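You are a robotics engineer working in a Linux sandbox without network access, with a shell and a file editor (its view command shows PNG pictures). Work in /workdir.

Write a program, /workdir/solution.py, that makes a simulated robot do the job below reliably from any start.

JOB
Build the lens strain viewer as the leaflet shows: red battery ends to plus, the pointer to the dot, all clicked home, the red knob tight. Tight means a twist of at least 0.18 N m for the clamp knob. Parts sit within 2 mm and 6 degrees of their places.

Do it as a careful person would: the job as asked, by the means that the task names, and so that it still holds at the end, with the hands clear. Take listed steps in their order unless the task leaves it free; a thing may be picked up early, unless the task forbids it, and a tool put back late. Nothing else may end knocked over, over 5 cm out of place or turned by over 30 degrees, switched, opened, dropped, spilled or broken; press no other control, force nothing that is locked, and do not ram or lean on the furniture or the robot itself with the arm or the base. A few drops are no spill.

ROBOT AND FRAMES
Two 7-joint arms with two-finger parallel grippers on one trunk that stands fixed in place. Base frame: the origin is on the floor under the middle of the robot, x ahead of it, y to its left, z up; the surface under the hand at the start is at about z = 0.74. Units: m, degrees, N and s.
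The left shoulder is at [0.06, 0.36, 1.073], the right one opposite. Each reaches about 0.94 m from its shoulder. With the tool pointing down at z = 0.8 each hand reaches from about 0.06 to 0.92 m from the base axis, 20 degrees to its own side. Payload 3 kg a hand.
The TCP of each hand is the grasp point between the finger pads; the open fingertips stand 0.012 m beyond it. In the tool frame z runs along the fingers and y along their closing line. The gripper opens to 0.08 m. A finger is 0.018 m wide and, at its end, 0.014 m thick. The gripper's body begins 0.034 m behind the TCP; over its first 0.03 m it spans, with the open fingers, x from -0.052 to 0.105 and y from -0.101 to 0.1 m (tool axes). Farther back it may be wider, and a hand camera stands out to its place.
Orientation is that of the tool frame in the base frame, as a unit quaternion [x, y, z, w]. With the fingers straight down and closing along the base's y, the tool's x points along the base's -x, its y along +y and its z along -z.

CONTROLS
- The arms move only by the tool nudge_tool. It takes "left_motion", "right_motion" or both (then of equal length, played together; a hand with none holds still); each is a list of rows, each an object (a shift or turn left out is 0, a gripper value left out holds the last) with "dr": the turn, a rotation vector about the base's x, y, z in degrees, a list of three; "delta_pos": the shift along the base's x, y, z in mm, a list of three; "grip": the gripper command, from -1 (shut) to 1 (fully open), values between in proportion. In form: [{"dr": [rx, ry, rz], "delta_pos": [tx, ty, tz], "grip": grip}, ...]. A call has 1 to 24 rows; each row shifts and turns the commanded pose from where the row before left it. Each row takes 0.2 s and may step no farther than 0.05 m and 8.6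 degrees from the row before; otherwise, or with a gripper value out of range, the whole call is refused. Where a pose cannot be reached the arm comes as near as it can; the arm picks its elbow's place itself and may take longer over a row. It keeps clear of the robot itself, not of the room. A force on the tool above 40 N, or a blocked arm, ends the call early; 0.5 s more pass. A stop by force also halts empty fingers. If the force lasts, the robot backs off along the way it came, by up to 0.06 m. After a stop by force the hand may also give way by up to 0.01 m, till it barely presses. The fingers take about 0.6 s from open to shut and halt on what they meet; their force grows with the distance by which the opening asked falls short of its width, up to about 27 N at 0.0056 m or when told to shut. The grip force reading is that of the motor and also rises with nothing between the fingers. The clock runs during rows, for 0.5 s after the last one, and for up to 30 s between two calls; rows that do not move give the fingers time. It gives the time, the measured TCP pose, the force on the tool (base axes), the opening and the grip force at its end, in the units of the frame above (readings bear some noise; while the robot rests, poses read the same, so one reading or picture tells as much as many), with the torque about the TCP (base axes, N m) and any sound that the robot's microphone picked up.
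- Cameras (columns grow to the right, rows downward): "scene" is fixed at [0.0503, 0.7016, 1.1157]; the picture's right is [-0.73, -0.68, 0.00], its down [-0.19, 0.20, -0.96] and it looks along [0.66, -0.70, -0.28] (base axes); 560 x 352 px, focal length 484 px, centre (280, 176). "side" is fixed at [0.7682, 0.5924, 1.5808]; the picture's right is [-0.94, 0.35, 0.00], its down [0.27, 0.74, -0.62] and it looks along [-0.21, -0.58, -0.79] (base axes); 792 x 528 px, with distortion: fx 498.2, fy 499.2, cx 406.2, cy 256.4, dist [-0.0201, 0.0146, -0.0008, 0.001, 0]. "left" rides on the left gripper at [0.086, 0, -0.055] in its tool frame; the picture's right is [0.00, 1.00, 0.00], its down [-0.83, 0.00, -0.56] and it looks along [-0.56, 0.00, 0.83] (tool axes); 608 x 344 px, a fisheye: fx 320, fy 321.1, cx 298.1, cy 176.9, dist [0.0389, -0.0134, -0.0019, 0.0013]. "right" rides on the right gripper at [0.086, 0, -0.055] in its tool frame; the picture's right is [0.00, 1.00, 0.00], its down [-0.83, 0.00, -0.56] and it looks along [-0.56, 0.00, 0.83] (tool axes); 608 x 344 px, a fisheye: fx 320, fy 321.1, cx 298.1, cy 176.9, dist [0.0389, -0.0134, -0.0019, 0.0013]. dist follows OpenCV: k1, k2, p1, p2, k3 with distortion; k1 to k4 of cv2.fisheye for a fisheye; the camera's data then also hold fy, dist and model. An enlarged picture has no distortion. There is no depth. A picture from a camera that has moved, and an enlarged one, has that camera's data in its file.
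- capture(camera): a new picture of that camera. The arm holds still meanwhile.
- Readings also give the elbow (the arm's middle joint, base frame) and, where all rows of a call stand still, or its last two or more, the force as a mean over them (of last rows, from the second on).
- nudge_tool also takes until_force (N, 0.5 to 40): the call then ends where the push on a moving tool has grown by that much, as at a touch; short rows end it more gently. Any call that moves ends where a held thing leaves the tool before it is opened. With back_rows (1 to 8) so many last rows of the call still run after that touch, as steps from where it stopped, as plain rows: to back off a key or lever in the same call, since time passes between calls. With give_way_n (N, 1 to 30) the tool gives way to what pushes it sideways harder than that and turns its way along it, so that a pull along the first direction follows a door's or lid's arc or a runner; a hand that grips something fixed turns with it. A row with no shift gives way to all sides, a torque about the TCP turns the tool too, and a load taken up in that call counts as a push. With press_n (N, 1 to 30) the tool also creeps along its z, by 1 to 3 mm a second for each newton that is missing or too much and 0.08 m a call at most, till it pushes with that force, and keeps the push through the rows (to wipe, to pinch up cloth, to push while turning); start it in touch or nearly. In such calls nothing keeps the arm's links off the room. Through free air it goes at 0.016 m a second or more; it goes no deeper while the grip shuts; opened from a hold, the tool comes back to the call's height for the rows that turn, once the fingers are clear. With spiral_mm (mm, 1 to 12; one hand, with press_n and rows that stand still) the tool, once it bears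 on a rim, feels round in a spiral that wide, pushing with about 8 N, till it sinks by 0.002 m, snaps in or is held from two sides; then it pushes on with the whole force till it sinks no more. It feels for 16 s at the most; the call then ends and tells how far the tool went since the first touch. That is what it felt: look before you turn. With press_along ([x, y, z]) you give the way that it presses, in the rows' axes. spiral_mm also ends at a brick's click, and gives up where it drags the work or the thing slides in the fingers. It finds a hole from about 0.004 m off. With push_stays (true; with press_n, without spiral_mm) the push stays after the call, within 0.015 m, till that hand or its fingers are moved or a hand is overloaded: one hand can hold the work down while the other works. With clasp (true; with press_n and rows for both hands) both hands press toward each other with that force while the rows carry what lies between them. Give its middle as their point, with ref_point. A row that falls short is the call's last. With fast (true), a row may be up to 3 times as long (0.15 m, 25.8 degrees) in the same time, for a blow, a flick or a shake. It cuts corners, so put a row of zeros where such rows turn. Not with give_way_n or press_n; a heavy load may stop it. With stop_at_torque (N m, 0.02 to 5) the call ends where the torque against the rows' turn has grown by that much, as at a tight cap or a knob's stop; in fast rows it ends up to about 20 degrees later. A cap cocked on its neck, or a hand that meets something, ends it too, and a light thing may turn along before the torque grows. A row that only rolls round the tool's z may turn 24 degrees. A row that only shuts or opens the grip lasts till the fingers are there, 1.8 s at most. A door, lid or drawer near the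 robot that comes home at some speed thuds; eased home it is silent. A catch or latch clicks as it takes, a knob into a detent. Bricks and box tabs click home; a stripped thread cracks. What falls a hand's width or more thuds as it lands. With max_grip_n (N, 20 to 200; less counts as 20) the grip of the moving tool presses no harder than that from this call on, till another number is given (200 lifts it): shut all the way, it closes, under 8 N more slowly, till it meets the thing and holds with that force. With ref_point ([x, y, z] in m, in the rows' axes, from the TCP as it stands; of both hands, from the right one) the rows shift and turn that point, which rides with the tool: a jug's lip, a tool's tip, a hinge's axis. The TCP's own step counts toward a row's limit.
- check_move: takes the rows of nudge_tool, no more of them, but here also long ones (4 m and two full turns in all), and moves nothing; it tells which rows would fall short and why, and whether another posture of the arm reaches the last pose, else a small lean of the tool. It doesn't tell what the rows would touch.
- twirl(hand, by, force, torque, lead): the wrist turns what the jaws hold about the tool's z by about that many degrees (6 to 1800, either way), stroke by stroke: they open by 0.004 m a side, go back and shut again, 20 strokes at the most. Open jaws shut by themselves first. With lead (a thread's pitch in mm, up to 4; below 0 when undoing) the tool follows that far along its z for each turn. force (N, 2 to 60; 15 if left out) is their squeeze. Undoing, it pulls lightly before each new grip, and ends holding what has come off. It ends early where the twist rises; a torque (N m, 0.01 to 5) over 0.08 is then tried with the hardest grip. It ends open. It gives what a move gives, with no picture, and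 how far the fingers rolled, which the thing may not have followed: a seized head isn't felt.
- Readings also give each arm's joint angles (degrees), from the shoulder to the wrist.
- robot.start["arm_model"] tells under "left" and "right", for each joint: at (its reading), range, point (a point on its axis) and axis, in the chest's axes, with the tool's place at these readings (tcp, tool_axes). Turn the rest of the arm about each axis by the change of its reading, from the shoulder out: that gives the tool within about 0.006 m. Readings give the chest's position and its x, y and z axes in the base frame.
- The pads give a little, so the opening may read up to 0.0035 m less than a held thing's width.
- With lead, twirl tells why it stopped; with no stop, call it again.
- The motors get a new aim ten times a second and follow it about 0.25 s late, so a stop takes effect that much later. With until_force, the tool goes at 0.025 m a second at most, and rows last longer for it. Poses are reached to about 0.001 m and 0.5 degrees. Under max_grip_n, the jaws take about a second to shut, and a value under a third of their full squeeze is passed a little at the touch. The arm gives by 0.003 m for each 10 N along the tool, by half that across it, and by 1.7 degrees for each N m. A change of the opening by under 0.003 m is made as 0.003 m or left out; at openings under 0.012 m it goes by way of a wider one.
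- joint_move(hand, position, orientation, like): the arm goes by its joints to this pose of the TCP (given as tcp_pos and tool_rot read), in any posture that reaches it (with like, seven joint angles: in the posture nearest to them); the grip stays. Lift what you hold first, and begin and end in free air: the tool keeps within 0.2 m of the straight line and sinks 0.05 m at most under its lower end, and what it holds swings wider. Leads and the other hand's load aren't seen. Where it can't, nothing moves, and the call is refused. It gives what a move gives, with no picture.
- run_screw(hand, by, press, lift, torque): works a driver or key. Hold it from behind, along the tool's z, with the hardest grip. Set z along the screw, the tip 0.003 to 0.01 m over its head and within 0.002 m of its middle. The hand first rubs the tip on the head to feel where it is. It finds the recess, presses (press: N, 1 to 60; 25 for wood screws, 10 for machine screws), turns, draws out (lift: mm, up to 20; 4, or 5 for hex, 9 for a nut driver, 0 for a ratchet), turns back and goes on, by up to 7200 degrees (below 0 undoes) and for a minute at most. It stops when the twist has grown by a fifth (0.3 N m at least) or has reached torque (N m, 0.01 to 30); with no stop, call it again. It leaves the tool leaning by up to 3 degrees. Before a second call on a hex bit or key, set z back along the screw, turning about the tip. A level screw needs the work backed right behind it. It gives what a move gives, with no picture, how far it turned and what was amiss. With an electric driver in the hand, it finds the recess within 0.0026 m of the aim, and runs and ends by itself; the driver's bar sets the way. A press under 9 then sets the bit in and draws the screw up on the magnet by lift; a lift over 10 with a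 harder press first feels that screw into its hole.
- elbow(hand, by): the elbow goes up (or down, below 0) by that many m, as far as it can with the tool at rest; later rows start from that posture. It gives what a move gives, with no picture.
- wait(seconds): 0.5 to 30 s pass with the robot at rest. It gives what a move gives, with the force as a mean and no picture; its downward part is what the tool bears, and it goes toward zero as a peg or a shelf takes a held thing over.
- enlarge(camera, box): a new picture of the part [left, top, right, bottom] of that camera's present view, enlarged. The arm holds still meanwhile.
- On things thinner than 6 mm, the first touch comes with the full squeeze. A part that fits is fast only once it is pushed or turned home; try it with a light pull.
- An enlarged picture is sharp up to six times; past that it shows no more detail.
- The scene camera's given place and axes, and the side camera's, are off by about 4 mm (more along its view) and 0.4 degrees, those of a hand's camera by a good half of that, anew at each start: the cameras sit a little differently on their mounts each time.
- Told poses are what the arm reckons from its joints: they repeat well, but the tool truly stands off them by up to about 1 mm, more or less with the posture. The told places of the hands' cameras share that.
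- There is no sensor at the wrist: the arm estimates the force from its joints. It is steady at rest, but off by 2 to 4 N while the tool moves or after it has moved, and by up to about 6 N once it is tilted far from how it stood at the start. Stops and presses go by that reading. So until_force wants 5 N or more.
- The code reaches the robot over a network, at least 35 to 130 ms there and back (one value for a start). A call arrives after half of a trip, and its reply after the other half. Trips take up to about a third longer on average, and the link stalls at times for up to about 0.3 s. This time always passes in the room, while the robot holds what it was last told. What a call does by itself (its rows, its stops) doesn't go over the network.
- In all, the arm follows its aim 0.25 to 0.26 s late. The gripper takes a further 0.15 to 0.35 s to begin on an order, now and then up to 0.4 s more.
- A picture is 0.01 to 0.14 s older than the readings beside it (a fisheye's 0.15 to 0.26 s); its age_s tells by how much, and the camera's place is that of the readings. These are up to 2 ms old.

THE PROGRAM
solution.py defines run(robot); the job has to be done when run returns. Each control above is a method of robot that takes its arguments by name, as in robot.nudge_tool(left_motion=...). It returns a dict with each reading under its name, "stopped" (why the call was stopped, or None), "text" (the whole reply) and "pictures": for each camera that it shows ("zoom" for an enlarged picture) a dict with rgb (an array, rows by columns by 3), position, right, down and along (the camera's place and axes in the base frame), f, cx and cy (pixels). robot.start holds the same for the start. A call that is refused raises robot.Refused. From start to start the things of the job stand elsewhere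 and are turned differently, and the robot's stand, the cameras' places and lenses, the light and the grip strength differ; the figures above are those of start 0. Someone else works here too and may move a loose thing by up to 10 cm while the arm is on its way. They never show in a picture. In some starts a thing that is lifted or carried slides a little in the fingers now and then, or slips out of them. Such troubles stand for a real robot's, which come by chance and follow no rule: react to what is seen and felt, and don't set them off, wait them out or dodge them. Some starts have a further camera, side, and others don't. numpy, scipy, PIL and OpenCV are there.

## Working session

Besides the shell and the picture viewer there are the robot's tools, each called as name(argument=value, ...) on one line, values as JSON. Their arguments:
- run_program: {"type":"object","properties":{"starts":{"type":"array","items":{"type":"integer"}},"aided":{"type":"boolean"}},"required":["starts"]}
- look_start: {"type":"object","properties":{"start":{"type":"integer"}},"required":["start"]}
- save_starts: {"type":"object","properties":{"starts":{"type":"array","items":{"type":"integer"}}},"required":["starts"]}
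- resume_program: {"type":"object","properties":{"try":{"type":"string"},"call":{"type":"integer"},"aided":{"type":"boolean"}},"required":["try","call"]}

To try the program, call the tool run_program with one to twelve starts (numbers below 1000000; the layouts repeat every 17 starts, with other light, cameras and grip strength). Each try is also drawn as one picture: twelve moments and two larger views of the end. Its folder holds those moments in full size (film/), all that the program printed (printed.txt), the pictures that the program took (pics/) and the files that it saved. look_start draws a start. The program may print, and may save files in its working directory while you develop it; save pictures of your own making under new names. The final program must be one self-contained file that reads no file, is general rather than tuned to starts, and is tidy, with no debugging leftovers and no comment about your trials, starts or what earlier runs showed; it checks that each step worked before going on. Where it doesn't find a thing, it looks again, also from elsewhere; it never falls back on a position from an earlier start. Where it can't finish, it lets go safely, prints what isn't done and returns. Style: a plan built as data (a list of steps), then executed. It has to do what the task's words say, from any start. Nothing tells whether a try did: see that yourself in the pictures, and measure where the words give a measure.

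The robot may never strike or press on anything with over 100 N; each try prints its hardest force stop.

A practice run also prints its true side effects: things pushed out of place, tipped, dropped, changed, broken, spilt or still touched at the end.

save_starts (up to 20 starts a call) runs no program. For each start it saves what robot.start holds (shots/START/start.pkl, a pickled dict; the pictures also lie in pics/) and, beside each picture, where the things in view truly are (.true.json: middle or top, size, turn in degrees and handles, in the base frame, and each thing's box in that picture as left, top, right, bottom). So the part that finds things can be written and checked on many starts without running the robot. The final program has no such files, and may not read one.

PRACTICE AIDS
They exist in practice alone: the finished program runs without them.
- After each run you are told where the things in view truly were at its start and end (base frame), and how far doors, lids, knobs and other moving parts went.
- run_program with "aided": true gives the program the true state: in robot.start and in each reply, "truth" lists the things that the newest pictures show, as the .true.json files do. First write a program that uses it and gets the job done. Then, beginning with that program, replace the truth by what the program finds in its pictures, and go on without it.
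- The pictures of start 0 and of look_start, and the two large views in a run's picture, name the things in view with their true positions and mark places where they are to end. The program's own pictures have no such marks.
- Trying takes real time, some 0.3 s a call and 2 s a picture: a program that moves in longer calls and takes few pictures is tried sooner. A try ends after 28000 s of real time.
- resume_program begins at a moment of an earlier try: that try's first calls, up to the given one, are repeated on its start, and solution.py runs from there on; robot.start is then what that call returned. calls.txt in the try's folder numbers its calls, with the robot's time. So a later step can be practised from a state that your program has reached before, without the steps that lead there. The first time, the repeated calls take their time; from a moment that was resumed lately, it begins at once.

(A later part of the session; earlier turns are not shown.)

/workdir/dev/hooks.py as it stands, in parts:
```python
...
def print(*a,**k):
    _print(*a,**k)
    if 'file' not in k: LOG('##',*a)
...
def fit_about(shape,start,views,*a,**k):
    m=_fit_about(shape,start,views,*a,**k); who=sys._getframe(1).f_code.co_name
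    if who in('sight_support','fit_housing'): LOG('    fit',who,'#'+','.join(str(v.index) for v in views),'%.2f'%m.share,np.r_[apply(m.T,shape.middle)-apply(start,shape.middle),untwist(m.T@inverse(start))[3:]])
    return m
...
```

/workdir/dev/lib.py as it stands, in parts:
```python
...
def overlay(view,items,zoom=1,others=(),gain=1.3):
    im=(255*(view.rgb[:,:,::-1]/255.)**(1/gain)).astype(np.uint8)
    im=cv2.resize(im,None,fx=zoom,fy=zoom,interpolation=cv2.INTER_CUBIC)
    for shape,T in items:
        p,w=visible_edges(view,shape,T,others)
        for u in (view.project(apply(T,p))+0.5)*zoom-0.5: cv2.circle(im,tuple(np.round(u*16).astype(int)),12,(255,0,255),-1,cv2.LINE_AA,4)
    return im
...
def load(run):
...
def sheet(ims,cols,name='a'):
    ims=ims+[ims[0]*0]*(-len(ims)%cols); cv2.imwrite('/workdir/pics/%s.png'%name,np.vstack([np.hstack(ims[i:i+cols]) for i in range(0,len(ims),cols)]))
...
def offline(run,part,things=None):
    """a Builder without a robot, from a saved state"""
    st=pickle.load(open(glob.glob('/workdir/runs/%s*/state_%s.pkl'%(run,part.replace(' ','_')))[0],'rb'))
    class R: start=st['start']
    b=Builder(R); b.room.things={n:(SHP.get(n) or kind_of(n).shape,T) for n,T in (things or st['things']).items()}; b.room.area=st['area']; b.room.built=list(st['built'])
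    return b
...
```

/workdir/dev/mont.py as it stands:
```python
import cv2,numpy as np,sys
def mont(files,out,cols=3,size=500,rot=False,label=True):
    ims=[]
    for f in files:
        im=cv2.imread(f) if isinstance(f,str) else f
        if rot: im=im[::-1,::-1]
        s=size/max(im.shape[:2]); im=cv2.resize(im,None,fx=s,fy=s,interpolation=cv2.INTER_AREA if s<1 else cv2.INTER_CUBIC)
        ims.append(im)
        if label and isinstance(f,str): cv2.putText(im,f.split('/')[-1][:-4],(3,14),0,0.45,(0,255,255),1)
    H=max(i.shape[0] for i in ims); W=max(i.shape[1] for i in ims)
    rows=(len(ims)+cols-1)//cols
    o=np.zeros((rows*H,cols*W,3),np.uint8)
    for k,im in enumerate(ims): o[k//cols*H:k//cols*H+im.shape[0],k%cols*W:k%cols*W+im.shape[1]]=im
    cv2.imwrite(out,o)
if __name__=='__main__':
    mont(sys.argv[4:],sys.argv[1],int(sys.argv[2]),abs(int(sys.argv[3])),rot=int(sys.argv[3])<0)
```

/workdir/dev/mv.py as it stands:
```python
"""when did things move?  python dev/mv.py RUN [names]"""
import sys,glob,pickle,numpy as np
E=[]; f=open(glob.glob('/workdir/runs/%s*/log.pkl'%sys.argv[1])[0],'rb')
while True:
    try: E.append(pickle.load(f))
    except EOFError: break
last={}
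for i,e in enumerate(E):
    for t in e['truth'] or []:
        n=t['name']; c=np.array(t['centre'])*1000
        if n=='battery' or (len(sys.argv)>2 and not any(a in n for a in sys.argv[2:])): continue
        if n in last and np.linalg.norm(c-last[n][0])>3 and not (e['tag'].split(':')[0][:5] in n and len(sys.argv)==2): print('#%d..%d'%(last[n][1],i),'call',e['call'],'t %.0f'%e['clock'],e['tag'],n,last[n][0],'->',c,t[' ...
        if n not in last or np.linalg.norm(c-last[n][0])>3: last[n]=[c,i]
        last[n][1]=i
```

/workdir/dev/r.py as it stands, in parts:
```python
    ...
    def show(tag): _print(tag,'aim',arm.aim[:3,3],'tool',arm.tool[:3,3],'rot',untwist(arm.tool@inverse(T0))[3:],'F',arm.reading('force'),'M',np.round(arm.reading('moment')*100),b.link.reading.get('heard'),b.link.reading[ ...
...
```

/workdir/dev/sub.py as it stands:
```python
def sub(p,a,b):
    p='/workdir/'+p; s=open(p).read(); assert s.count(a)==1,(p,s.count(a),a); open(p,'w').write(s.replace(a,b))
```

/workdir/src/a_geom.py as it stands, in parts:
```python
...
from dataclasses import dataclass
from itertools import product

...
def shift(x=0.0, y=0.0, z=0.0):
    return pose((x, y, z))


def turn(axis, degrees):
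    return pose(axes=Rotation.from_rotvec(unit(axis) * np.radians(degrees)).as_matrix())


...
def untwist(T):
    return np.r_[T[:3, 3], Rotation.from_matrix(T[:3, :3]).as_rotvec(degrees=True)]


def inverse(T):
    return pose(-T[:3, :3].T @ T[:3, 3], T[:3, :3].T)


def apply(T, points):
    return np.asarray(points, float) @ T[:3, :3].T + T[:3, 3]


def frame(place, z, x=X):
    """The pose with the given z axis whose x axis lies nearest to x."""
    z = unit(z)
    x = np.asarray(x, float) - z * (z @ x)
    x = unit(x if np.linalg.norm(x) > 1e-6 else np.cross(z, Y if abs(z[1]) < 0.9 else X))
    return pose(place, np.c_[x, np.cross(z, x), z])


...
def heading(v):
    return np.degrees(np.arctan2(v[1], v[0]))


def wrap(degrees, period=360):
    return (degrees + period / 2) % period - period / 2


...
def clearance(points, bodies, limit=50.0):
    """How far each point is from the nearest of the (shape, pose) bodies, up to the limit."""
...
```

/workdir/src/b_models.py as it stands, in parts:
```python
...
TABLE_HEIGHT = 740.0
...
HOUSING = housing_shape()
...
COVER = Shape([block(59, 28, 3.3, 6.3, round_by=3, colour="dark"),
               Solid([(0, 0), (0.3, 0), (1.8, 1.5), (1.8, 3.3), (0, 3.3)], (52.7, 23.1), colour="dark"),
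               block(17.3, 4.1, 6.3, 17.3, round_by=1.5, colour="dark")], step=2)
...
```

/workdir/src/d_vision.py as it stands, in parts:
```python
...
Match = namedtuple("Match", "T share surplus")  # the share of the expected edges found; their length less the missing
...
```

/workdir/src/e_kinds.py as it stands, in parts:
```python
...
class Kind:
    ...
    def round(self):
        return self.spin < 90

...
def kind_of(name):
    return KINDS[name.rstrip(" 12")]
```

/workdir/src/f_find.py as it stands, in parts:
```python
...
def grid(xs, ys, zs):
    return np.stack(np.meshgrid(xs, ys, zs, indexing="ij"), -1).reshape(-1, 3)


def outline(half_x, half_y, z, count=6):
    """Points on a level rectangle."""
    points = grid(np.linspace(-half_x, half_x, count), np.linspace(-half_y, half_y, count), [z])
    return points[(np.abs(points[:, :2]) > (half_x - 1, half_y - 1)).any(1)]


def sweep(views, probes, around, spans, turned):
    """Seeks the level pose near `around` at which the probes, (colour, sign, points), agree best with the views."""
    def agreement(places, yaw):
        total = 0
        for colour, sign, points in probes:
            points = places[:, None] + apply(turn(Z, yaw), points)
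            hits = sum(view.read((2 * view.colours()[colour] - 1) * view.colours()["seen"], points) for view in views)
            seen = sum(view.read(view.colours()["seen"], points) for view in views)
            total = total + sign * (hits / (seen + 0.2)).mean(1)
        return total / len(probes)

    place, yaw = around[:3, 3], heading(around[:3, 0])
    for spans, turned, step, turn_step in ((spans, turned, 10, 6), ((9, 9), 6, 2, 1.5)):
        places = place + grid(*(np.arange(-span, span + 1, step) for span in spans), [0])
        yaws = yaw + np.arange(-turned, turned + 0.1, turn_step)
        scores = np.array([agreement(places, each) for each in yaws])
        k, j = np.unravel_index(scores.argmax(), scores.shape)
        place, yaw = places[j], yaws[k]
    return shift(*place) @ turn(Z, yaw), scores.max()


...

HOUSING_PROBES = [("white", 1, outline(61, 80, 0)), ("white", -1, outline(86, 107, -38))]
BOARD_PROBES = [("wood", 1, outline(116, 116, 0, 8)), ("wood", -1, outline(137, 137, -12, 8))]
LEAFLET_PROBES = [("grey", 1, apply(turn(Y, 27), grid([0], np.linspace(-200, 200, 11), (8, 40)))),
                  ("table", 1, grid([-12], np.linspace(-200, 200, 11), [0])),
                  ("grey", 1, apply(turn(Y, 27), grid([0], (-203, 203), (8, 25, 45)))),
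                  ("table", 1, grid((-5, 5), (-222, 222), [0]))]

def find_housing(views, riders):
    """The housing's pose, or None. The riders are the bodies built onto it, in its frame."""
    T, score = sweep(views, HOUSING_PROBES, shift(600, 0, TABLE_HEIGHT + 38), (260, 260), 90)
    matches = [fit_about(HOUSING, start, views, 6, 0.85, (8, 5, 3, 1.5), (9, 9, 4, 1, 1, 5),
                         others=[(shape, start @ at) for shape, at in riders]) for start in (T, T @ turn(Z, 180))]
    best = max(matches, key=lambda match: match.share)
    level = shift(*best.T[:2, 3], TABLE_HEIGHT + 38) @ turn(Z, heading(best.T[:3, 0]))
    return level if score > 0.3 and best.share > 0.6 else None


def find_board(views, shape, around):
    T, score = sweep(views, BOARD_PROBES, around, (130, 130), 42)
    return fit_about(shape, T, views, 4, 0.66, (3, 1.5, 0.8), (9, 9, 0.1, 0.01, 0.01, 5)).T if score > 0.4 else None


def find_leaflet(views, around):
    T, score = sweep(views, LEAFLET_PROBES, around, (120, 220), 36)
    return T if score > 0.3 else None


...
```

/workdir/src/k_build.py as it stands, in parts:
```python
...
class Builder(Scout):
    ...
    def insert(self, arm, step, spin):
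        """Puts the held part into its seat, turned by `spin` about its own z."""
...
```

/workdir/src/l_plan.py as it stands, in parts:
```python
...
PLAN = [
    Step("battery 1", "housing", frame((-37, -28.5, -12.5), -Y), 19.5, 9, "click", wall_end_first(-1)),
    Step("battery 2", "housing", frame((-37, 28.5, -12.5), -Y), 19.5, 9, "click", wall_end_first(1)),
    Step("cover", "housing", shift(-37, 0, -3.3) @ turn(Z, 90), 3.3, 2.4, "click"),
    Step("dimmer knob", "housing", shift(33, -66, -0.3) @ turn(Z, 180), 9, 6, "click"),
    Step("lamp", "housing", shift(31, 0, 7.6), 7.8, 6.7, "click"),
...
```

```bash
cd /workdir && grep -n "lower" runs/037*/log.txt | grep -v "True height [0-7]\." | cut -c1-120 | head -50; sed -n '/===== filter arm/,$p' runs/037_start112/log.txt | head -24 | cut -c1-200; grep -n "^\[9[0-9][0-9] " runs/037_start112/log.txt | cut -c1-200 | head -50
```

```text
runs/037_start103/log.txt:123:[452 761]   lower True height -0.0 off [ 0.5 -0.2] [ 1.2 -1.1  4.6]
runs/037_start103/log.txt:166:[558 913]   lower True height -0.3 off [-0.3 -0.2] [-0.3 -0.9  0.3]
runs/037_start103/log.txt:210:[661 1222]   lower True height -0.6 off [ 0.5 -0.5] [2.1 0.2 2.9]
runs/037_start105/log.txt:114:[435 734]   lower False height 8.0 off [0.3 0.3] [ 0.1  0.1 -0.3]
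runs/037_start105/log.txt:134:[488 816]   lower True height -0.3 off [0.2 0.6] [ 0.2 -2.1  5.3]
runs/037_start105/log.txt:177:[600 968]   lower True height -0.0 off [0.3 0.1] [-0.4  0.   1.6]
runs/037_start105/log.txt:197:[670 1071]   lower False height 12.9 off [0.2 0.6] [ 1.1 -1.6  0.5]
runs/037_start105/log.txt:217:[722 1306]   lower True height -0.6 off [0.7 0.2] [-0.3 -1.1  1.7]
runs/037_start105/log.txt:231:[760 1355]   lower True height -0.6 off [0.  0.4] [ 1.  -0.7  0.9]
runs/037_start107/log.txt:45:[171 286]   lower True height 8.4 off [0.1 0.5] [ 0.9  0.8 -0.6]
runs/037_start107/log.txt:96:[331 523]   lower False height 6.9 off [0.4 0.7] [-0.5  1.8 -2.1]
runs/037_start107/log.txt:118:[386 600]   lower True height -0.2 off [-0.   0.1] [-1.7  0.7  3.4]
runs/037_start107/log.txt:132:[420 649]   lower True height -0.3 off [0.1 0.2] [-0.7 -0.2  4.2]
runs/037_start107/log.txt:161:[499 754]   lower False height 21.7 off [0.5 0.3] [0.3 0.7 0.8]
runs/037_start107/log.txt:165:[509 768]   lower True height -0.6 off [ 0.1 -0.4] [-0.8  1.7  0.3]
runs/037_start107/log.txt:195:[582 1027]   lower True height -0.2 off [ 0.1 -0.2] [-2.2  0.4  3.7]
runs/037_start107/log.txt:209:[616 1073]   lower True height -0.7 off [-0.3 -0. ] [-1.   1.   2.8]
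runs/037_start110/log.txt:117:[424 656]   lower True height -0.1 off [-0.2  0.1] [-1.   1.4  3.8]
runs/037_start110/log.txt:160:[537 811]   lower True height -0.2 off [ 0.  -0.5] [-0.4 -0.2  0. ]
runs/037_start110/log.txt:190:[612 1073]   lower True height -0.5 off [0.  0.2] [-0.7  0.8  1.5]
runs/037_start110/log.txt:204:[646 1120]   lower True height -0.5 off [ 0.3 -0.1] [-0.9  0.1  1.6]
runs/037_start112/log.txt:132:[458 687]   lower True height -0.0 off [ 0.1 -0. ] [-0.5 -2.2  2.7]
runs/037_start112/log.txt:146:[492 735]   lower True height -0.2 off [ 0.  -0.1] [-2.6 -1.8  3.8]
runs/037_start115/log.txt:113:[403 622]   lower True height -0.2 off [0.4 0.2] [ 1.8 -1.9  6.4]
runs/037_start115/log.txt:186:[574 1012]   lower True height -0.6 off [ 0.2 -0.4] [ 0.9 -3.9  1.6]
runs/037_start115/log.txt:200:[610 1064]   lower True height -0.2 off [-0.  0.] [ 0.9 -0.6  5.4]
[539 798] ===== filter arm real 1196
[547 809]   inspect filter arm #96,97 1s at [562. 256. 770.] tilt 0 yaw -92 | err [ 0.6  0.8 -0.6] true tilt 0 yaw -92
[547 809]   choose Building left 0s price 3 play 18 tilt 0>0 goal [560. -27. 858.] tilt 0
[551 813]     fit pick #98 0.84 [ 0.1 -0.5 -0.6 -0.1  0.1  0. ]
[551 813]     fit pick #98,96,97 0.85 [ 0.  -0.  -0.1  0.1  0.1  0. ]
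[557 822]   picked gap 24.5/25.2
[559 825]     ! joint_move ['stopped (left hand): the held thing left the tool; the commanded pose is now the measured one']
[559 825] ## filter arm: the left arm was stopped: stopped (left hand): the held thing left the tool; the commanded pose is now the measured one
[560 826] ===== filter arm real 1221
[569 836]   spot filter arm [20, 48, 75] #99.. 1s at [653. -18. 760.] tilt 9 yaw -95 | err [-0.5 -1.  12.6] true tilt 170 yaw -97
[578 849]   inspect filter arm #102,103,104 2s at [654. -18. 760.] tilt 10 yaw -97 | err [ 0.5 -1.4 13.1] true tilt 170 yaw -97
[578 849]   choose Freeing left 2s price 4 play 18 tilt 0>0 goal [749. 299. 757.] tilt 10
[584 866]     fit pick #105 0.60 [ 0.4 -0.2 -0.1 -0.2  0.  -0.2]
[584 866]     fit pick #105,102,103,104 0.65 [ 0.1 -0.1  0.2  0.1  0.  -0.1]
[593 877]   picked gap 61.7/61.9
[599 889]     fit sight_load #106 0.56 [-0.2  0.2  0.4 -0.5  0.  -0. ]
[615 911]   inspect filter arm #107,108,109 2s at [721. 271. 747.] tilt 170 yaw -134 | err [-0.1  0.6  0.1] true tilt 170 yaw -134
[615 911]   choose Freeing left 0s price 11 play 18 tilt 0>0 goal [742. 238. 767.] tilt 170
[620 921]     fit pick #110 0.78 [-0.1 -0.2 -0.3 -0.4  0.   0. ]
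[620 921]     fit pick #110,107,108,109 0.75 [-0.1 -0.1 -0.1  0.1 -0.   0. ]
[624 928]   picked gap 26.0/39.6
[629 935]     fit sight_load #111 0.59 [-5.6  5.5 -0.1 -0.4 -0.4  0.1]
[642 954]   inspect filter arm #112,113 1s at [722. 272. 747.] tilt 170 yaw 135 | err [-0.2  0.9 -0.1] true tilt 170 yaw 135
[642 954]   choose Freeing left 1s price 11 play 18 tilt 0>0 goal [748. 323. 766.] tilt 170
245:[902 1333] ## filter arm: the housing is not in sight
246:[903 1338] ===== filter arm real 1778
247:[912 1351]   inspect filter arm #154,155,156 3s at [402.  62. 747.] tilt 170 yaw -180 | err [ 0.8 -0.2 -0. ] true tilt 170 yaw -179
248:[912 1351]   choose Freeing left 9s price 109 play 5 tilt 0>0 goal [750. 246. 766.] tilt 170
249:[917 1365]     fit pick #157 0.75 [-0.1 -0.1 -0.1  0.4  0.2  0.1]
250:[917 1365]     fit pick #157,154,155,156 0.77 [-0. -0. -0. -0.  0.  0.]
251:[921 1372]   picked gap 26.0/35.0
252:[926 1378]     fit sight_load #158 0.61 [-2.4  3.1  0.4 -2.1 -2.3 -0.6]
253:[945 1408]   inspect filter arm #159,160,161,162 4s at [714. 269. 760.] tilt 10 yaw 136 | err [-1.7  2.5 13.3] true tilt 170 yaw 136
254:[945 1408]   choose Building left 1s price 21 play 18 tilt 8>18 goal [560. -27. 858.] tilt 0
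255:[952 1425]     fit pick #163 0.73 [ 0.2  0.1 -0.1 -0.   0.3  0.6]
256:[952 1425]     fit pick #163,159,160,161,162 0.64 [-0.  -0.  -0.  -0.   0.   0.1]
257:[959 1435]   picked gap 24.6/25.2
258:[963 1441]     fit fit_housing #164 0.89 [-0.2  0.2  0.   0.   0.   0. ]
259:[966 1444]     fit sight_load #165 0.76 [-0.1  1.5 -9.2  0.5 -0.1  0. ]
260:[969 1449]     fit sight_load #166 0.79 [-0.1 -0.6 -0.4  1.6 -0.1  0.1]
261:[970 1449]     fit sight_support #167 0.13 [ 0. -0. -0.  0.  0. -0.]
262:[974 1455]     fit fit_housing #168 0.96 [ 0.  -0.3  0.  -0.   0.  -0. ]
263:[977 1458]     fit sight_load #169 0.84 [ 0.1 -0.3  1.4  2.5  0.1 -0.1]
264:[978 1458]     fit sight_support #170 0.08 [ 0.1  0.1  0.  -0.  -0.   0. ]
265:[981 1463]     fit fit_housing #171 0.81 [-0.3 -0.   0.  -0.   0.  -0. ]
266:[981 1463] ## filter arm: the column does not show well under it
267:[982 1465] ## while freeing the left hand: the left arm has no clear way
268:[986 1475] ===== filter arm real 1926
269:[992 1482]   inspect filter arm #172,173 1s at [560. -68. 869.] tilt 178 yaw -90 | err [0.4 0.5 0. ] true tilt 178 yaw -90
270:[992 1482]   choose Freeing left 1s price 3 play 18 tilt 0>0 goal [696. 302. 764.] tilt 178
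271:[996 1488]     fit pick #174 0.78 [-0.1 -0.6 -0.6 -0.   0.5 -0.1]
272:[996 1488]     fit pick #174,172,173 0.75 [-0.1 -0.  -0.1  0.  -0.   0.1]
```

View /workdir/runs/037_start112/film.png

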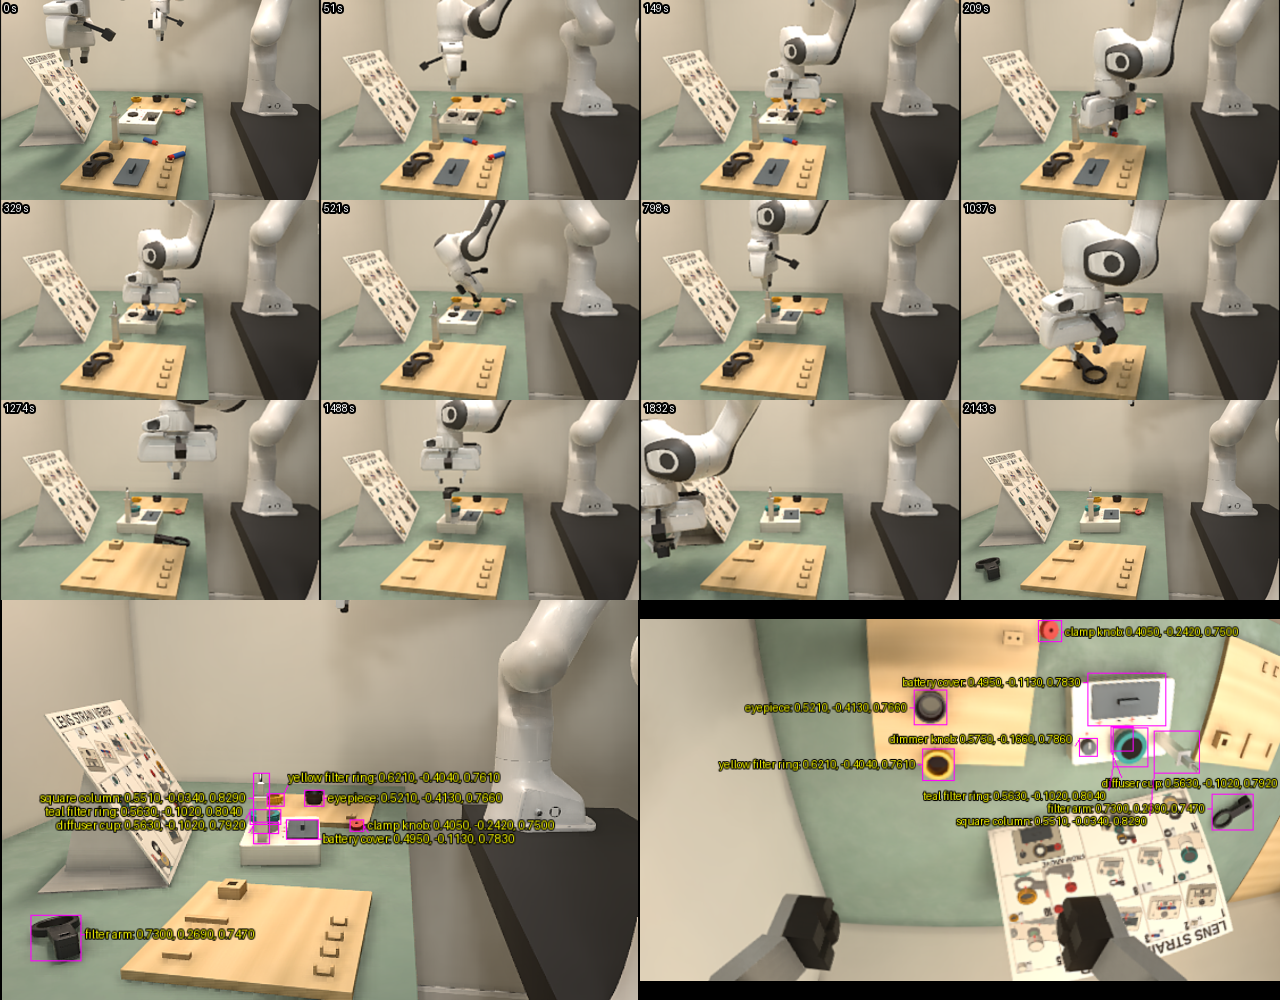

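```bash
cd /workdir && python dev/mv.py 037_start112 "viewer housing" "filter arm" | cut -c1-150 | head -30; grep -h "left the tool" runs/03[3-7]*/log.txt | grep -c "##"; grep "##.*\(left the tool\|slipped\)" runs/03[3-7]*/log.txt | cut -c1-150; grep -n "^\[8[4-9][0-9] " runs/037_start112/log.txt | cut -c1-170
```

```text
#98..99 call 563 t 829 filter arm:look_round filter arm [561. 255. 771.] -> [654. -17. 747.] -97.0
#105..106 call 599 t 889 filter arm:sight_load filter arm [654. -17. 747.] -> [720. 270. 771.] -134.0
#106..107 call 609 t 904 filter arm:look_round filter arm [720. 270. 771.] -> [721. 270. 747.] -134.0
#110..111 call 629 t 935 filter arm:sight_load filter arm [721. 270. 747.] -> [716. 278. 771.] 135.0
#111..112 call 639 t 950 filter arm:look_round filter arm [716. 278. 771.] -> [722. 271. 747.] 135.0
#114..115 call 661 t 977 filter arm:sight_load filter arm [722. 271. 747.] -> [714. 353. 770.] 135.0
#115..116 call 671 t 994 filter arm:look_round filter arm [714. 353. 770.] -> [719. 348. 747.] 136.0
#118..119 call 693 t 1022 filter arm:sight_load filter arm [719. 348. 747.] -> [475. 275. 782.] 135.0
#119..120 call 703 t 1039 filter arm:look_round filter arm [475. 275. 782.] -> [481. 270. 759.] 135.0
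#122..123 call 724 t 1066 filter arm:sight_load filter arm [481. 270. 759.] -> [474. 273. 782.] 135.0
#123..124 call 734 t 1084 filter arm:look_round filter arm [474. 273. 782.] -> [478. 269. 759.] 135.0
#126..127 call 750 t 1107 filter arm:sight_load filter arm [478. 269. 759.] -> [459. 158. 783.] 135.0
#127..128 call 760 t 1123 filter arm:look_round filter arm [459. 158. 783.] -> [463. 153. 759.] 135.0
#130..131 call 776 t 1146 filter arm:sight_load filter arm [463. 153. 759.] -> [450. 150. 782.] 135.0
#131..132 call 786 t 1161 filter arm:look_round filter arm [450. 150. 782.] -> [456. 145. 759.] 135.0
#135..136 call 805 t 1188 filter arm:sight_load filter arm [456. 145. 759.] -> [397.  35. 770.] 135.0
#136..137 call 815 t 1203 filter arm:look_round filter arm [397.  35. 770.] -> [401.  31. 747.] 135.0
#139..140 call 834 t 1229 filter arm:sight_load filter arm [401.  31. 747.] -> [393.  33. 771.] 135.0
#140..141 call 844 t 1243 filter arm:look_round filter arm [393.  33. 771.] -> [398.  29. 747.] 135.0
#143..144 call 866 t 1270 filter arm:look_round filter arm [398.  29. 747.] -> [401.  62. 747.] -179.0
#157..158 call 926 t 1378 filter arm:sight_load filter arm [401.  62. 747.] -> [714. 270. 770.] 135.0
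#158..159 call 936 t 1392 filter arm:look_round filter arm [714. 270. 770.] -> [716. 266. 747.] 136.0
#163..164 call 963 t 1441 filter arm:approach filter arm [716. 266. 747.] -> [560. -67. 933.] -90.0
#164..165 call 966 t 1444 filter arm:sight_load filter arm [560. -67. 933.] -> [559. -67. 897.] -90.0
#165..166 call 969 t 1449 filter arm:sight_load filter arm [559. -67. 897.] -> [559. -68. 906.] -90.0
#167..168 call 974 t 1455 filter arm:approach filter arm [559. -68. 906.] -> [560. -68. 942.] -91.0
#168..169 call 977 t 1458 filter arm:sight_load filter arm [560. -68. 942.] -> [560. -68. 906.] -91.0
#170..171 call 981 t 1463 filter arm:approach filter arm [560. -68. 906.] -> [560. -68. 941.] -90.0
#171..172 call 989 t 1478 filter arm:look_round filter arm [560. -68. 941.] -> [560. -68. 869.] -90.0
#174..175 call 1011 t 1511 filter arm:sight_load filter arm [560. -68. 869.] -> [721. 261. 775.] -45.0
7
runs/033_start53/log.txt:[75 136] ## battery 1: the left arm was stopped: stopped in row 1 (left hand): the held thing left the tool; the commanded po
runs/035_start68/log.txt:[647 1078] ## yellow ring: the right arm was stopped: stopped (right hand): the held thing left the tool; the commanded pose 
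runs/035_start77/log.txt:[75 142] ## battery 1: the left arm was stopped: stopped in row 2 (left hand): the held thing left the tool; the commanded po
runs/036_start88/log.txt:[174 331] ## battery 2: the left arm was stopped: stopped (left hand): the held thing left the tool; the commanded pose is no
runs/036_start90/log.txt:[79 141] ## battery 1: the battery 1 slipped out of the fingers
runs/036_start90/log.txt:[600 885] ## filter arm: the left arm was stopped: stopped (left hand): the held thing left the tool; the commanded pose is n
runs/037_start112/log.txt:[559 825] ## filter arm: the left arm was stopped: stopped (left hand): the held thing left the tool; the commanded pose is 
runs/037_start112/log.txt:[862 1266] ## filter arm: the left arm was stopped: stopped in row 3 (left hand): the held thing left the tool; the commande
runs/037_start115/log.txt:[72 142] ## battery 1: the battery 1 slipped out of the fingers
232:[847 1248]   inspect filter arm #141,142 1s at [398.  29. 747.] tilt 170 yaw 135 | err [ 0.2 -0.1 -0.2] true tilt 170 yaw 135
233:[847 1248]   choose Freeing left 1s price 13 play 18 tilt 0>0 goal [696. 300. 766.] tilt 170
234:[852 1254]     fit pick #143 0.75 [ 0.1  0.2  0.3  0.1 -0.2  0. ]
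235:[852 1254]     fit pick #143,141,142 0.78 [ 0.   0.1  0.2  0.  -0.1  0.1]
236:[861 1265]   picked gap 26.0/39.5
237:[862 1266]     ! nudge_tool ['stopped in row 3 (left hand): the held thing left the tool; the commanded pose is now the measured one']
238:[862 1266] ## filter arm: the left arm was stopped: stopped in row 3 (left hand): the held thing left the tool; the commanded pose is now the measured one
239:[863 1268] ===== filter arm real 1705
240:[872 1280]   spot filter arm [20, 48, 75] #144.. 1s at [402.  62. 748.] tilt 170 yaw -179 | err [ 0.8 -0.1  0.5] true tilt 170 yaw -179
241:[878 1288]   inspect filter arm #147,148 2s at [402.  62. 747.] tilt 170 yaw -179 | err [ 0.8  0.3 -0. ] true tilt 170 yaw -179
242:[878 1288]   choose Freeing left 8s price 88 play 5 tilt 0>0 goal [747. 242. 767.] tilt 170
243:[883 1302]     fit pick #149 0.78 [-0.1 -0.5 -0.1 -0.9  0.4  0.2]
244:[883 1302]     fit pick #149,147,148 0.74 [ 0.  -0.1 -0.1 -0.2 -0.  -0. ]
```

```bash
cd /workdir && python dev/mv.py 037_start112 | grep -v "filter arm \[" | tail -22 | cut -c1-150; sed -n '243,246p' runs/037_start112/log.txt | cut -c1-170; sed -n '883,903p' runs/037_start112/calls.txt | cut -c1-140; grep -n "##\|!" runs/037_start112/log.txt | tail -12 | cut -c1-200
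```

```text
#174..175 call 1011 t 1511 filter arm:sight_load diffuser cup [560. -95. 792.] -> [ 563. -102.  792.] 144.0
#174..175 call 1011 t 1511 filter arm:sight_load battery cover [492. -95. 783.] -> [ 495. -113.  783.] -81.0
#174..175 call 1011 t 1511 filter arm:sight_load lamp module [559. -95. 790.] -> [ 562. -102.  790.] 99.0
#174..175 call 1011 t 1511 filter arm:sight_load square column [560. -27. 829.] -> [551. -34. 829.] -80.0
#174..175 call 1011 t 1511 filter arm:sight_load dimmer knob [ 561. -161.  786.] -> [ 575. -166.  786.] -81.0
#174..175 call 1011 t 1511 filter arm:sight_load viewer housing [529. -95. 764.] -> [ 532. -107.  764.] -81.0
[883 1302]     fit pick #149 0.78 [-0.1 -0.5 -0.1 -0.9  0.4  0.2]
[883 1302]     fit pick #149,147,148 0.74 [ 0.  -0.1 -0.1 -0.2 -0.  -0. ]
[902 1333] ## filter arm: the housing is not in sight
[903 1338] ===== filter arm real 1778
883 1302.6 s enlarge
884 1303.5 s nudge_tool
885 1304.3 s nudge_tool
886 1305.1 s nudge_tool
887 1305.8 s nudge_tool
888 1306.6 s nudge_tool
889 1308.9 s nudge_tool
890 1311.0 s nudge_tool
891 1313.5 s joint_move
892 1314.2 s nudge_tool
893 1314.3 s enlarge
894 1318.7 s joint_move
895 1319.5 s nudge_tool
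896 1319.5 s enlarge
897 1324.9 s joint_move
898 1325.6 s nudge_tool
899 1325.7 s enlarge
900 1332.3 s joint_move
901 1333.1 s nudge_tool
902 1333.1 s enlarge
903 1338.0 s nudge_tool
172:[559 825]     ! joint_move ['stopped (left hand): the held thing left the tool; the commanded pose is now the measured one']
173:[559 825] ## filter arm: the left arm was stopped: stopped (left hand): the held thing left the tool; the commanded pose is now the measured one
206:[730 1079] ## filter arm: it does not come to lie so that it can be built in
237:[862 1266]     ! nudge_tool ['stopped in row 3 (left hand): the held thing left the tool; the commanded pose is now the measured one']
238:[862 1266] ## filter arm: the left arm was stopped: stopped in row 3 (left hand): the held thing left the tool; the commanded pose is now the measured one
245:[902 1333] ## filter arm: the housing is not in sight
266:[981 1463] ## filter arm: the column does not show well under it
267:[982 1465] ## while freeing the left hand: the left arm has no clear way
299:[1143 1721] ## filter arm: it does not come to lie so that it can be built in
331:[1294 1936] ## filter arm: it does not come to lie so that it can be built in
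363:[1435 2137] ## filter arm: it does not come to lie so that it can be built in
364:[1436 2138] ## Not done: filter arm, clamp knob, yellow ring, eyepiece
```

```bash
cd /workdir/dev && cat > t.py <<'E'
from lib import *
V=load('037_start112'); b=offline('037_start112','filter arm'); ims=[]
for v in V[150:154]:
    riders=b.room.riders()
    T, score = sweep([v], HOUSING_PROBES, shift(600, 0, TABLE_HEIGHT + 38), (260, 260), 90)
    ms=[fit_about(HOUSING, start, [v], 6, 0.85, (8, 5, 3, 1.5), (9, 9, 4, 1, 1, 5),others=[(shape, start @ at) for shape, at in riders]) for start in (T, T @ turn(Z, 180))]
    print(v.tag,untwist(T),score,[(round(m.share,2),untwist(m.T)) for m in ms])
    ims.append(cv2.resize(overlay(v,[(HOUSING,T)]),(600,400)))
sheet(ims,2)
E
python t.py
```

```text
filter arm:look_from_above [777.   59.  778.    0.    0.  -82.5] 0.49406654 [(np.float32(0.39), array([772.76,  51.34, 775.73,  -0.19,  -0.01, -74.95])), (np.float32(0.47), array([772.54,  51.44, 776.26,   0.05,   0.12, 105.06]))]
filter arm:look_from_above [513.  -69.  778.   -0.   -0.  -91.5] 0.527928 [(np.float32(0.42), array([508.73, -73.7 , 778.53,  -0.06,  -0.06, -89.86])), (np.float32(0.47), array([508.75, -73.81, 778.31,  -0.06,   0.08,  90.11]))]
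filter arm:look_from_above [749.   47.  778.    0.    0.  -76.5] 0.5091668 [(np.float32(0.31), array([752.68,  46.15, 777.81,  -0.12,   0.02, -74.78])), (np.float32(0.33), array([761.12,  48.71, 779.46,  -0.1 ,  -0.17, 105.11]))]
filter arm:look_from_above [525. -99. 778.   0.   0.  12.] 0.4881062 [(np.float32(0.31), array([530.6 , -99.6 , 778.86,  -0.12,  -0.06,   7.18])), (np.float32(0.3), array([ 533.89,  -98.49,  778.01,   -0.01,   -0.14, -175.32]))]
```

View /workdir/pics/a.png

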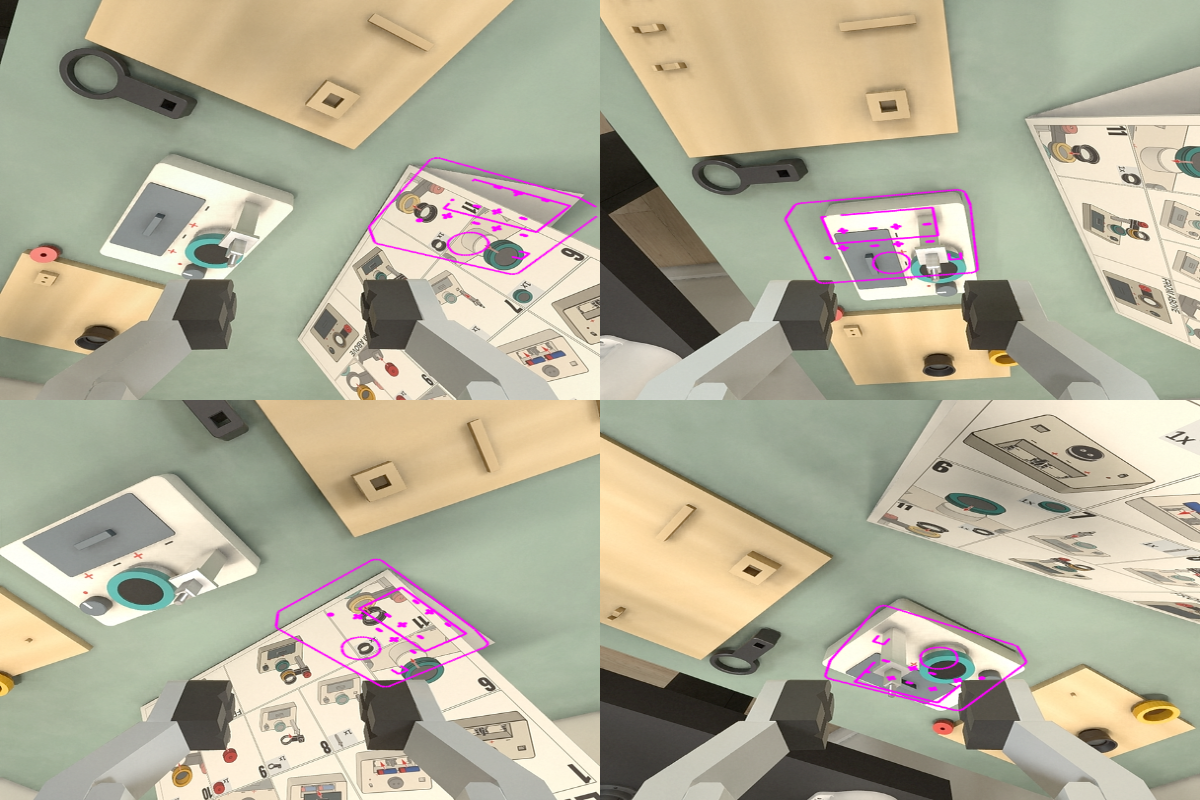

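```bash
cd /workdir && python - <<'E'
import sys; sys.path.insert(0,'dev')
from sub import sub
sub('src/f_find.py','''    """Seeks the level pose near `around` at which the probes, (colour, sign, points), agree best with the views."""''',
'''    """Gives level poses near `around`, with their scores, at which the probes agree with the views, the best first.

    A probe is a colour, a sign and the points where that colour is to show, or not to show.
    """''')
sub('src/f_find.py','''    place, yaw = around[:3, 3], heading(around[:3, 0])
    for spans, turned, step, turn_step in ((spans, turned, 10, 6), ((9, 9), 6, 2, 1.5)):
        places = place + grid(*(np.arange(-span, span + 1, step) for span in spans), [0])
        yaws = yaw + np.arange(-turned, turned + 0.1, turn_step)
        scores = np.array([agreement(places, each) for each in yaws])
        k, j = np.unravel_index(scores.argmax(), scores.shape)
        place, yaw = places[j], yaws[k]
    return shift(*place) @ turn(Z, yaw), scores.max()
''','''    def peaks(place, yaw, spans, turned, step, turn_step):
        places = place + grid(*(np.arange(-span, span + 1, step) for span in spans), [0])
        yaws = yaw + np.arange(-turned, turned + 0.1, turn_step)
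        scores = np.array([agreement(places, each) for each in yaws])
        while scores.max() > -1:
            k, j = np.unravel_index(scores.argmax(), scores.shape)
            yield places[j], yaws[k], scores[k, j]
            scores[np.outer(np.abs(wrap(yaws - yaws[k])) < 13, np.linalg.norm(places - places[j], axis=1) < 45)] = -1

    for place, yaw, _ in peaks(around[:3, 3], heading(around[:3, 0]), spans, turned, 10, 6):
        place, yaw, score = next(peaks(place, yaw, (9, 9), 6, 2, 1.5))
        yield shift(*place) @ turn(Z, yaw), score
''')
sub('src/f_find.py','''HOUSING_PROBES = [("white", 1, outline(61, 80, 0)), ("white", -1, outline(86, 107, -38))]
''','')
sub('src/f_find.py','''def find_housing(views, riders):
    """The housing's pose, or None. The riders are the bodies built onto it, in its frame."""
    T, score = sweep(views, HOUSING_PROBES, shift(600, 0, TABLE_HEIGHT + 38), (260, 260), 90)
    matches = [fit_about(HOUSING, start, views, 6, 0.85, (8, 5, 3, 1.5), (9, 9, 4, 1, 1, 5),
                         others=[(shape, start @ at) for shape, at in riders]) for start in (T, T @ turn(Z, 180))]
    best = max(matches, key=lambda match: match.share)
    level = shift(*best.T[:2, 3], TABLE_HEIGHT + 38) @ turn(Z, heading(best.T[:3, 0]))
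    return level if score > 0.3 and best.share > 0.6 else None
''','''def find_housing(views, riders):
    """The housing's pose, or None. The riders are the bodies built onto it, in its frame."""
    rim = outline(61, 80, 0)
    probes = [("white", 1, rim[clearance(rim + 3 * Z, riders) > 3]), ("white", -1, outline(86, 107, -22))]
    probes += [("dark", 1, apply(at, outline(53, 22, 6))) for shape, at in riders if shape is COVER]
    best = Match(None, 0.6, 0)
    for T, score in islice(sweep(views, probes, shift(600, 0, TABLE_HEIGHT + 38), (260, 260), 180), 8):
        if score < 0.3 or best.share > 0.82:
            break
        match = fit_about(HOUSING, T, views, 6, 0.85, (8, 5, 3, 1.5), (9, 9, 4, 1, 1, 5),
                          others=[(shape, T @ at) for shape, at in riders])
        best = max(best, match, key=lambda m: m.share)
    return None if best.T is None else shift(*best.T[:2, 3], TABLE_HEIGHT + 38) @ turn(Z, heading(best.T[:3, 0]))
''')
sub('src/f_find.py','T, score = sweep(views, BOARD_PROBES, around, (130, 130), 42)','T, score = next(sweep(views, BOARD_PROBES, around, (130, 130), 42))')
sub('src/f_find.py','T, score = sweep(views, LEAFLET_PROBES, around, (120, 220), 36)','T, score = next(sweep(views, LEAFLET_PROBES, around, (120, 220), 36))')
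sub('src/a_geom.py','from itertools import product','from itertools import islice, product')
E
cd dev; cat > t.py <<'E'
from lib import *
import time,lib
_fa=fit_about; LOGS=[]
def fit_about(*a,**k):
    m=_fa(*a,**k); LOGS.append(round(float(m.share),2)); return m
lib.fit_about=fit_about
for d in sorted(glob.glob('/workdir/runs/03[4567]*')):
    V=load(d); n=0
    for v in V:
        if not v.tag.endswith('look_from_above') or abs(v.point[1])>1 : continue
        tr=[np.array(t['centre'])*1000 for t in v.truth if t['name']=='viewer housing']
        if not tr: print(d[-11:],v.index,'no truth'); continue
        part=v.tag.split(':')[0]; built=[s.part for s in PLAN[:[s.part for s in PLAN].index(part)]] if part else []
        if not built and v.index>0 and hash(d)%3: continue
        riders=[(kind_of(m).shape,inverse(v.things['housing'])@v.things[m]) for m in built]
        LOGS.clear(); t0=time.time(); T=find_housing([v],riders); v.blurred={}; v.maps=None
        bad=T is None or np.linalg.norm(T[:2,3]-tr[0][:2])>7 or abs(heading(T[:3,0]))>12
        if bad or built or len(LOGS)>2: print(d[-11:],v.index,len(built),'BAD' if bad else 'ok',None if T is None else (T[:2,3]-tr[0][:2],round(heading(T[:3,0]))),LOGS,'%.0fs'%(time.time()-t0))
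E
time python t.py
```

```text
035_start76 57 1 ok (array([ 0.42, -0.35]), 0) [0.92] 1s
035_start76 63 1 ok (array([-0.09, -0.32]), 0) [0.39, 0.95] 2s
036_start86 46 2 ok (array([-0.99,  0.55]), 0) [0.38, 0.93] 2s
036_start86 52 2 ok (array([-1.59,  0.73]), 0) [0.37, 0.9] 2s
37_start112 150 8 ok (array([1.45, 1.06]), 0) [0.84] 1s
37_start112 151 8 ok (array([1.76, 0.38]), 0) [0.9] 1s
37_start112 152 8 ok (array([1.59, 0.88]), 0) [0.76, 0.39, 0.17, 0.25, 0.15, 0.13, 0.24, 0.24] 7s
37_start112 153 8 ok (array([2.2 , 0.33]), 0) [0.77, 0.22, 0.29, 0.2, 0.44, 0.3, 0.2, 0.24] 7s
real	2m1.183s
user	1m54.827s
sys	0m2.382s
```

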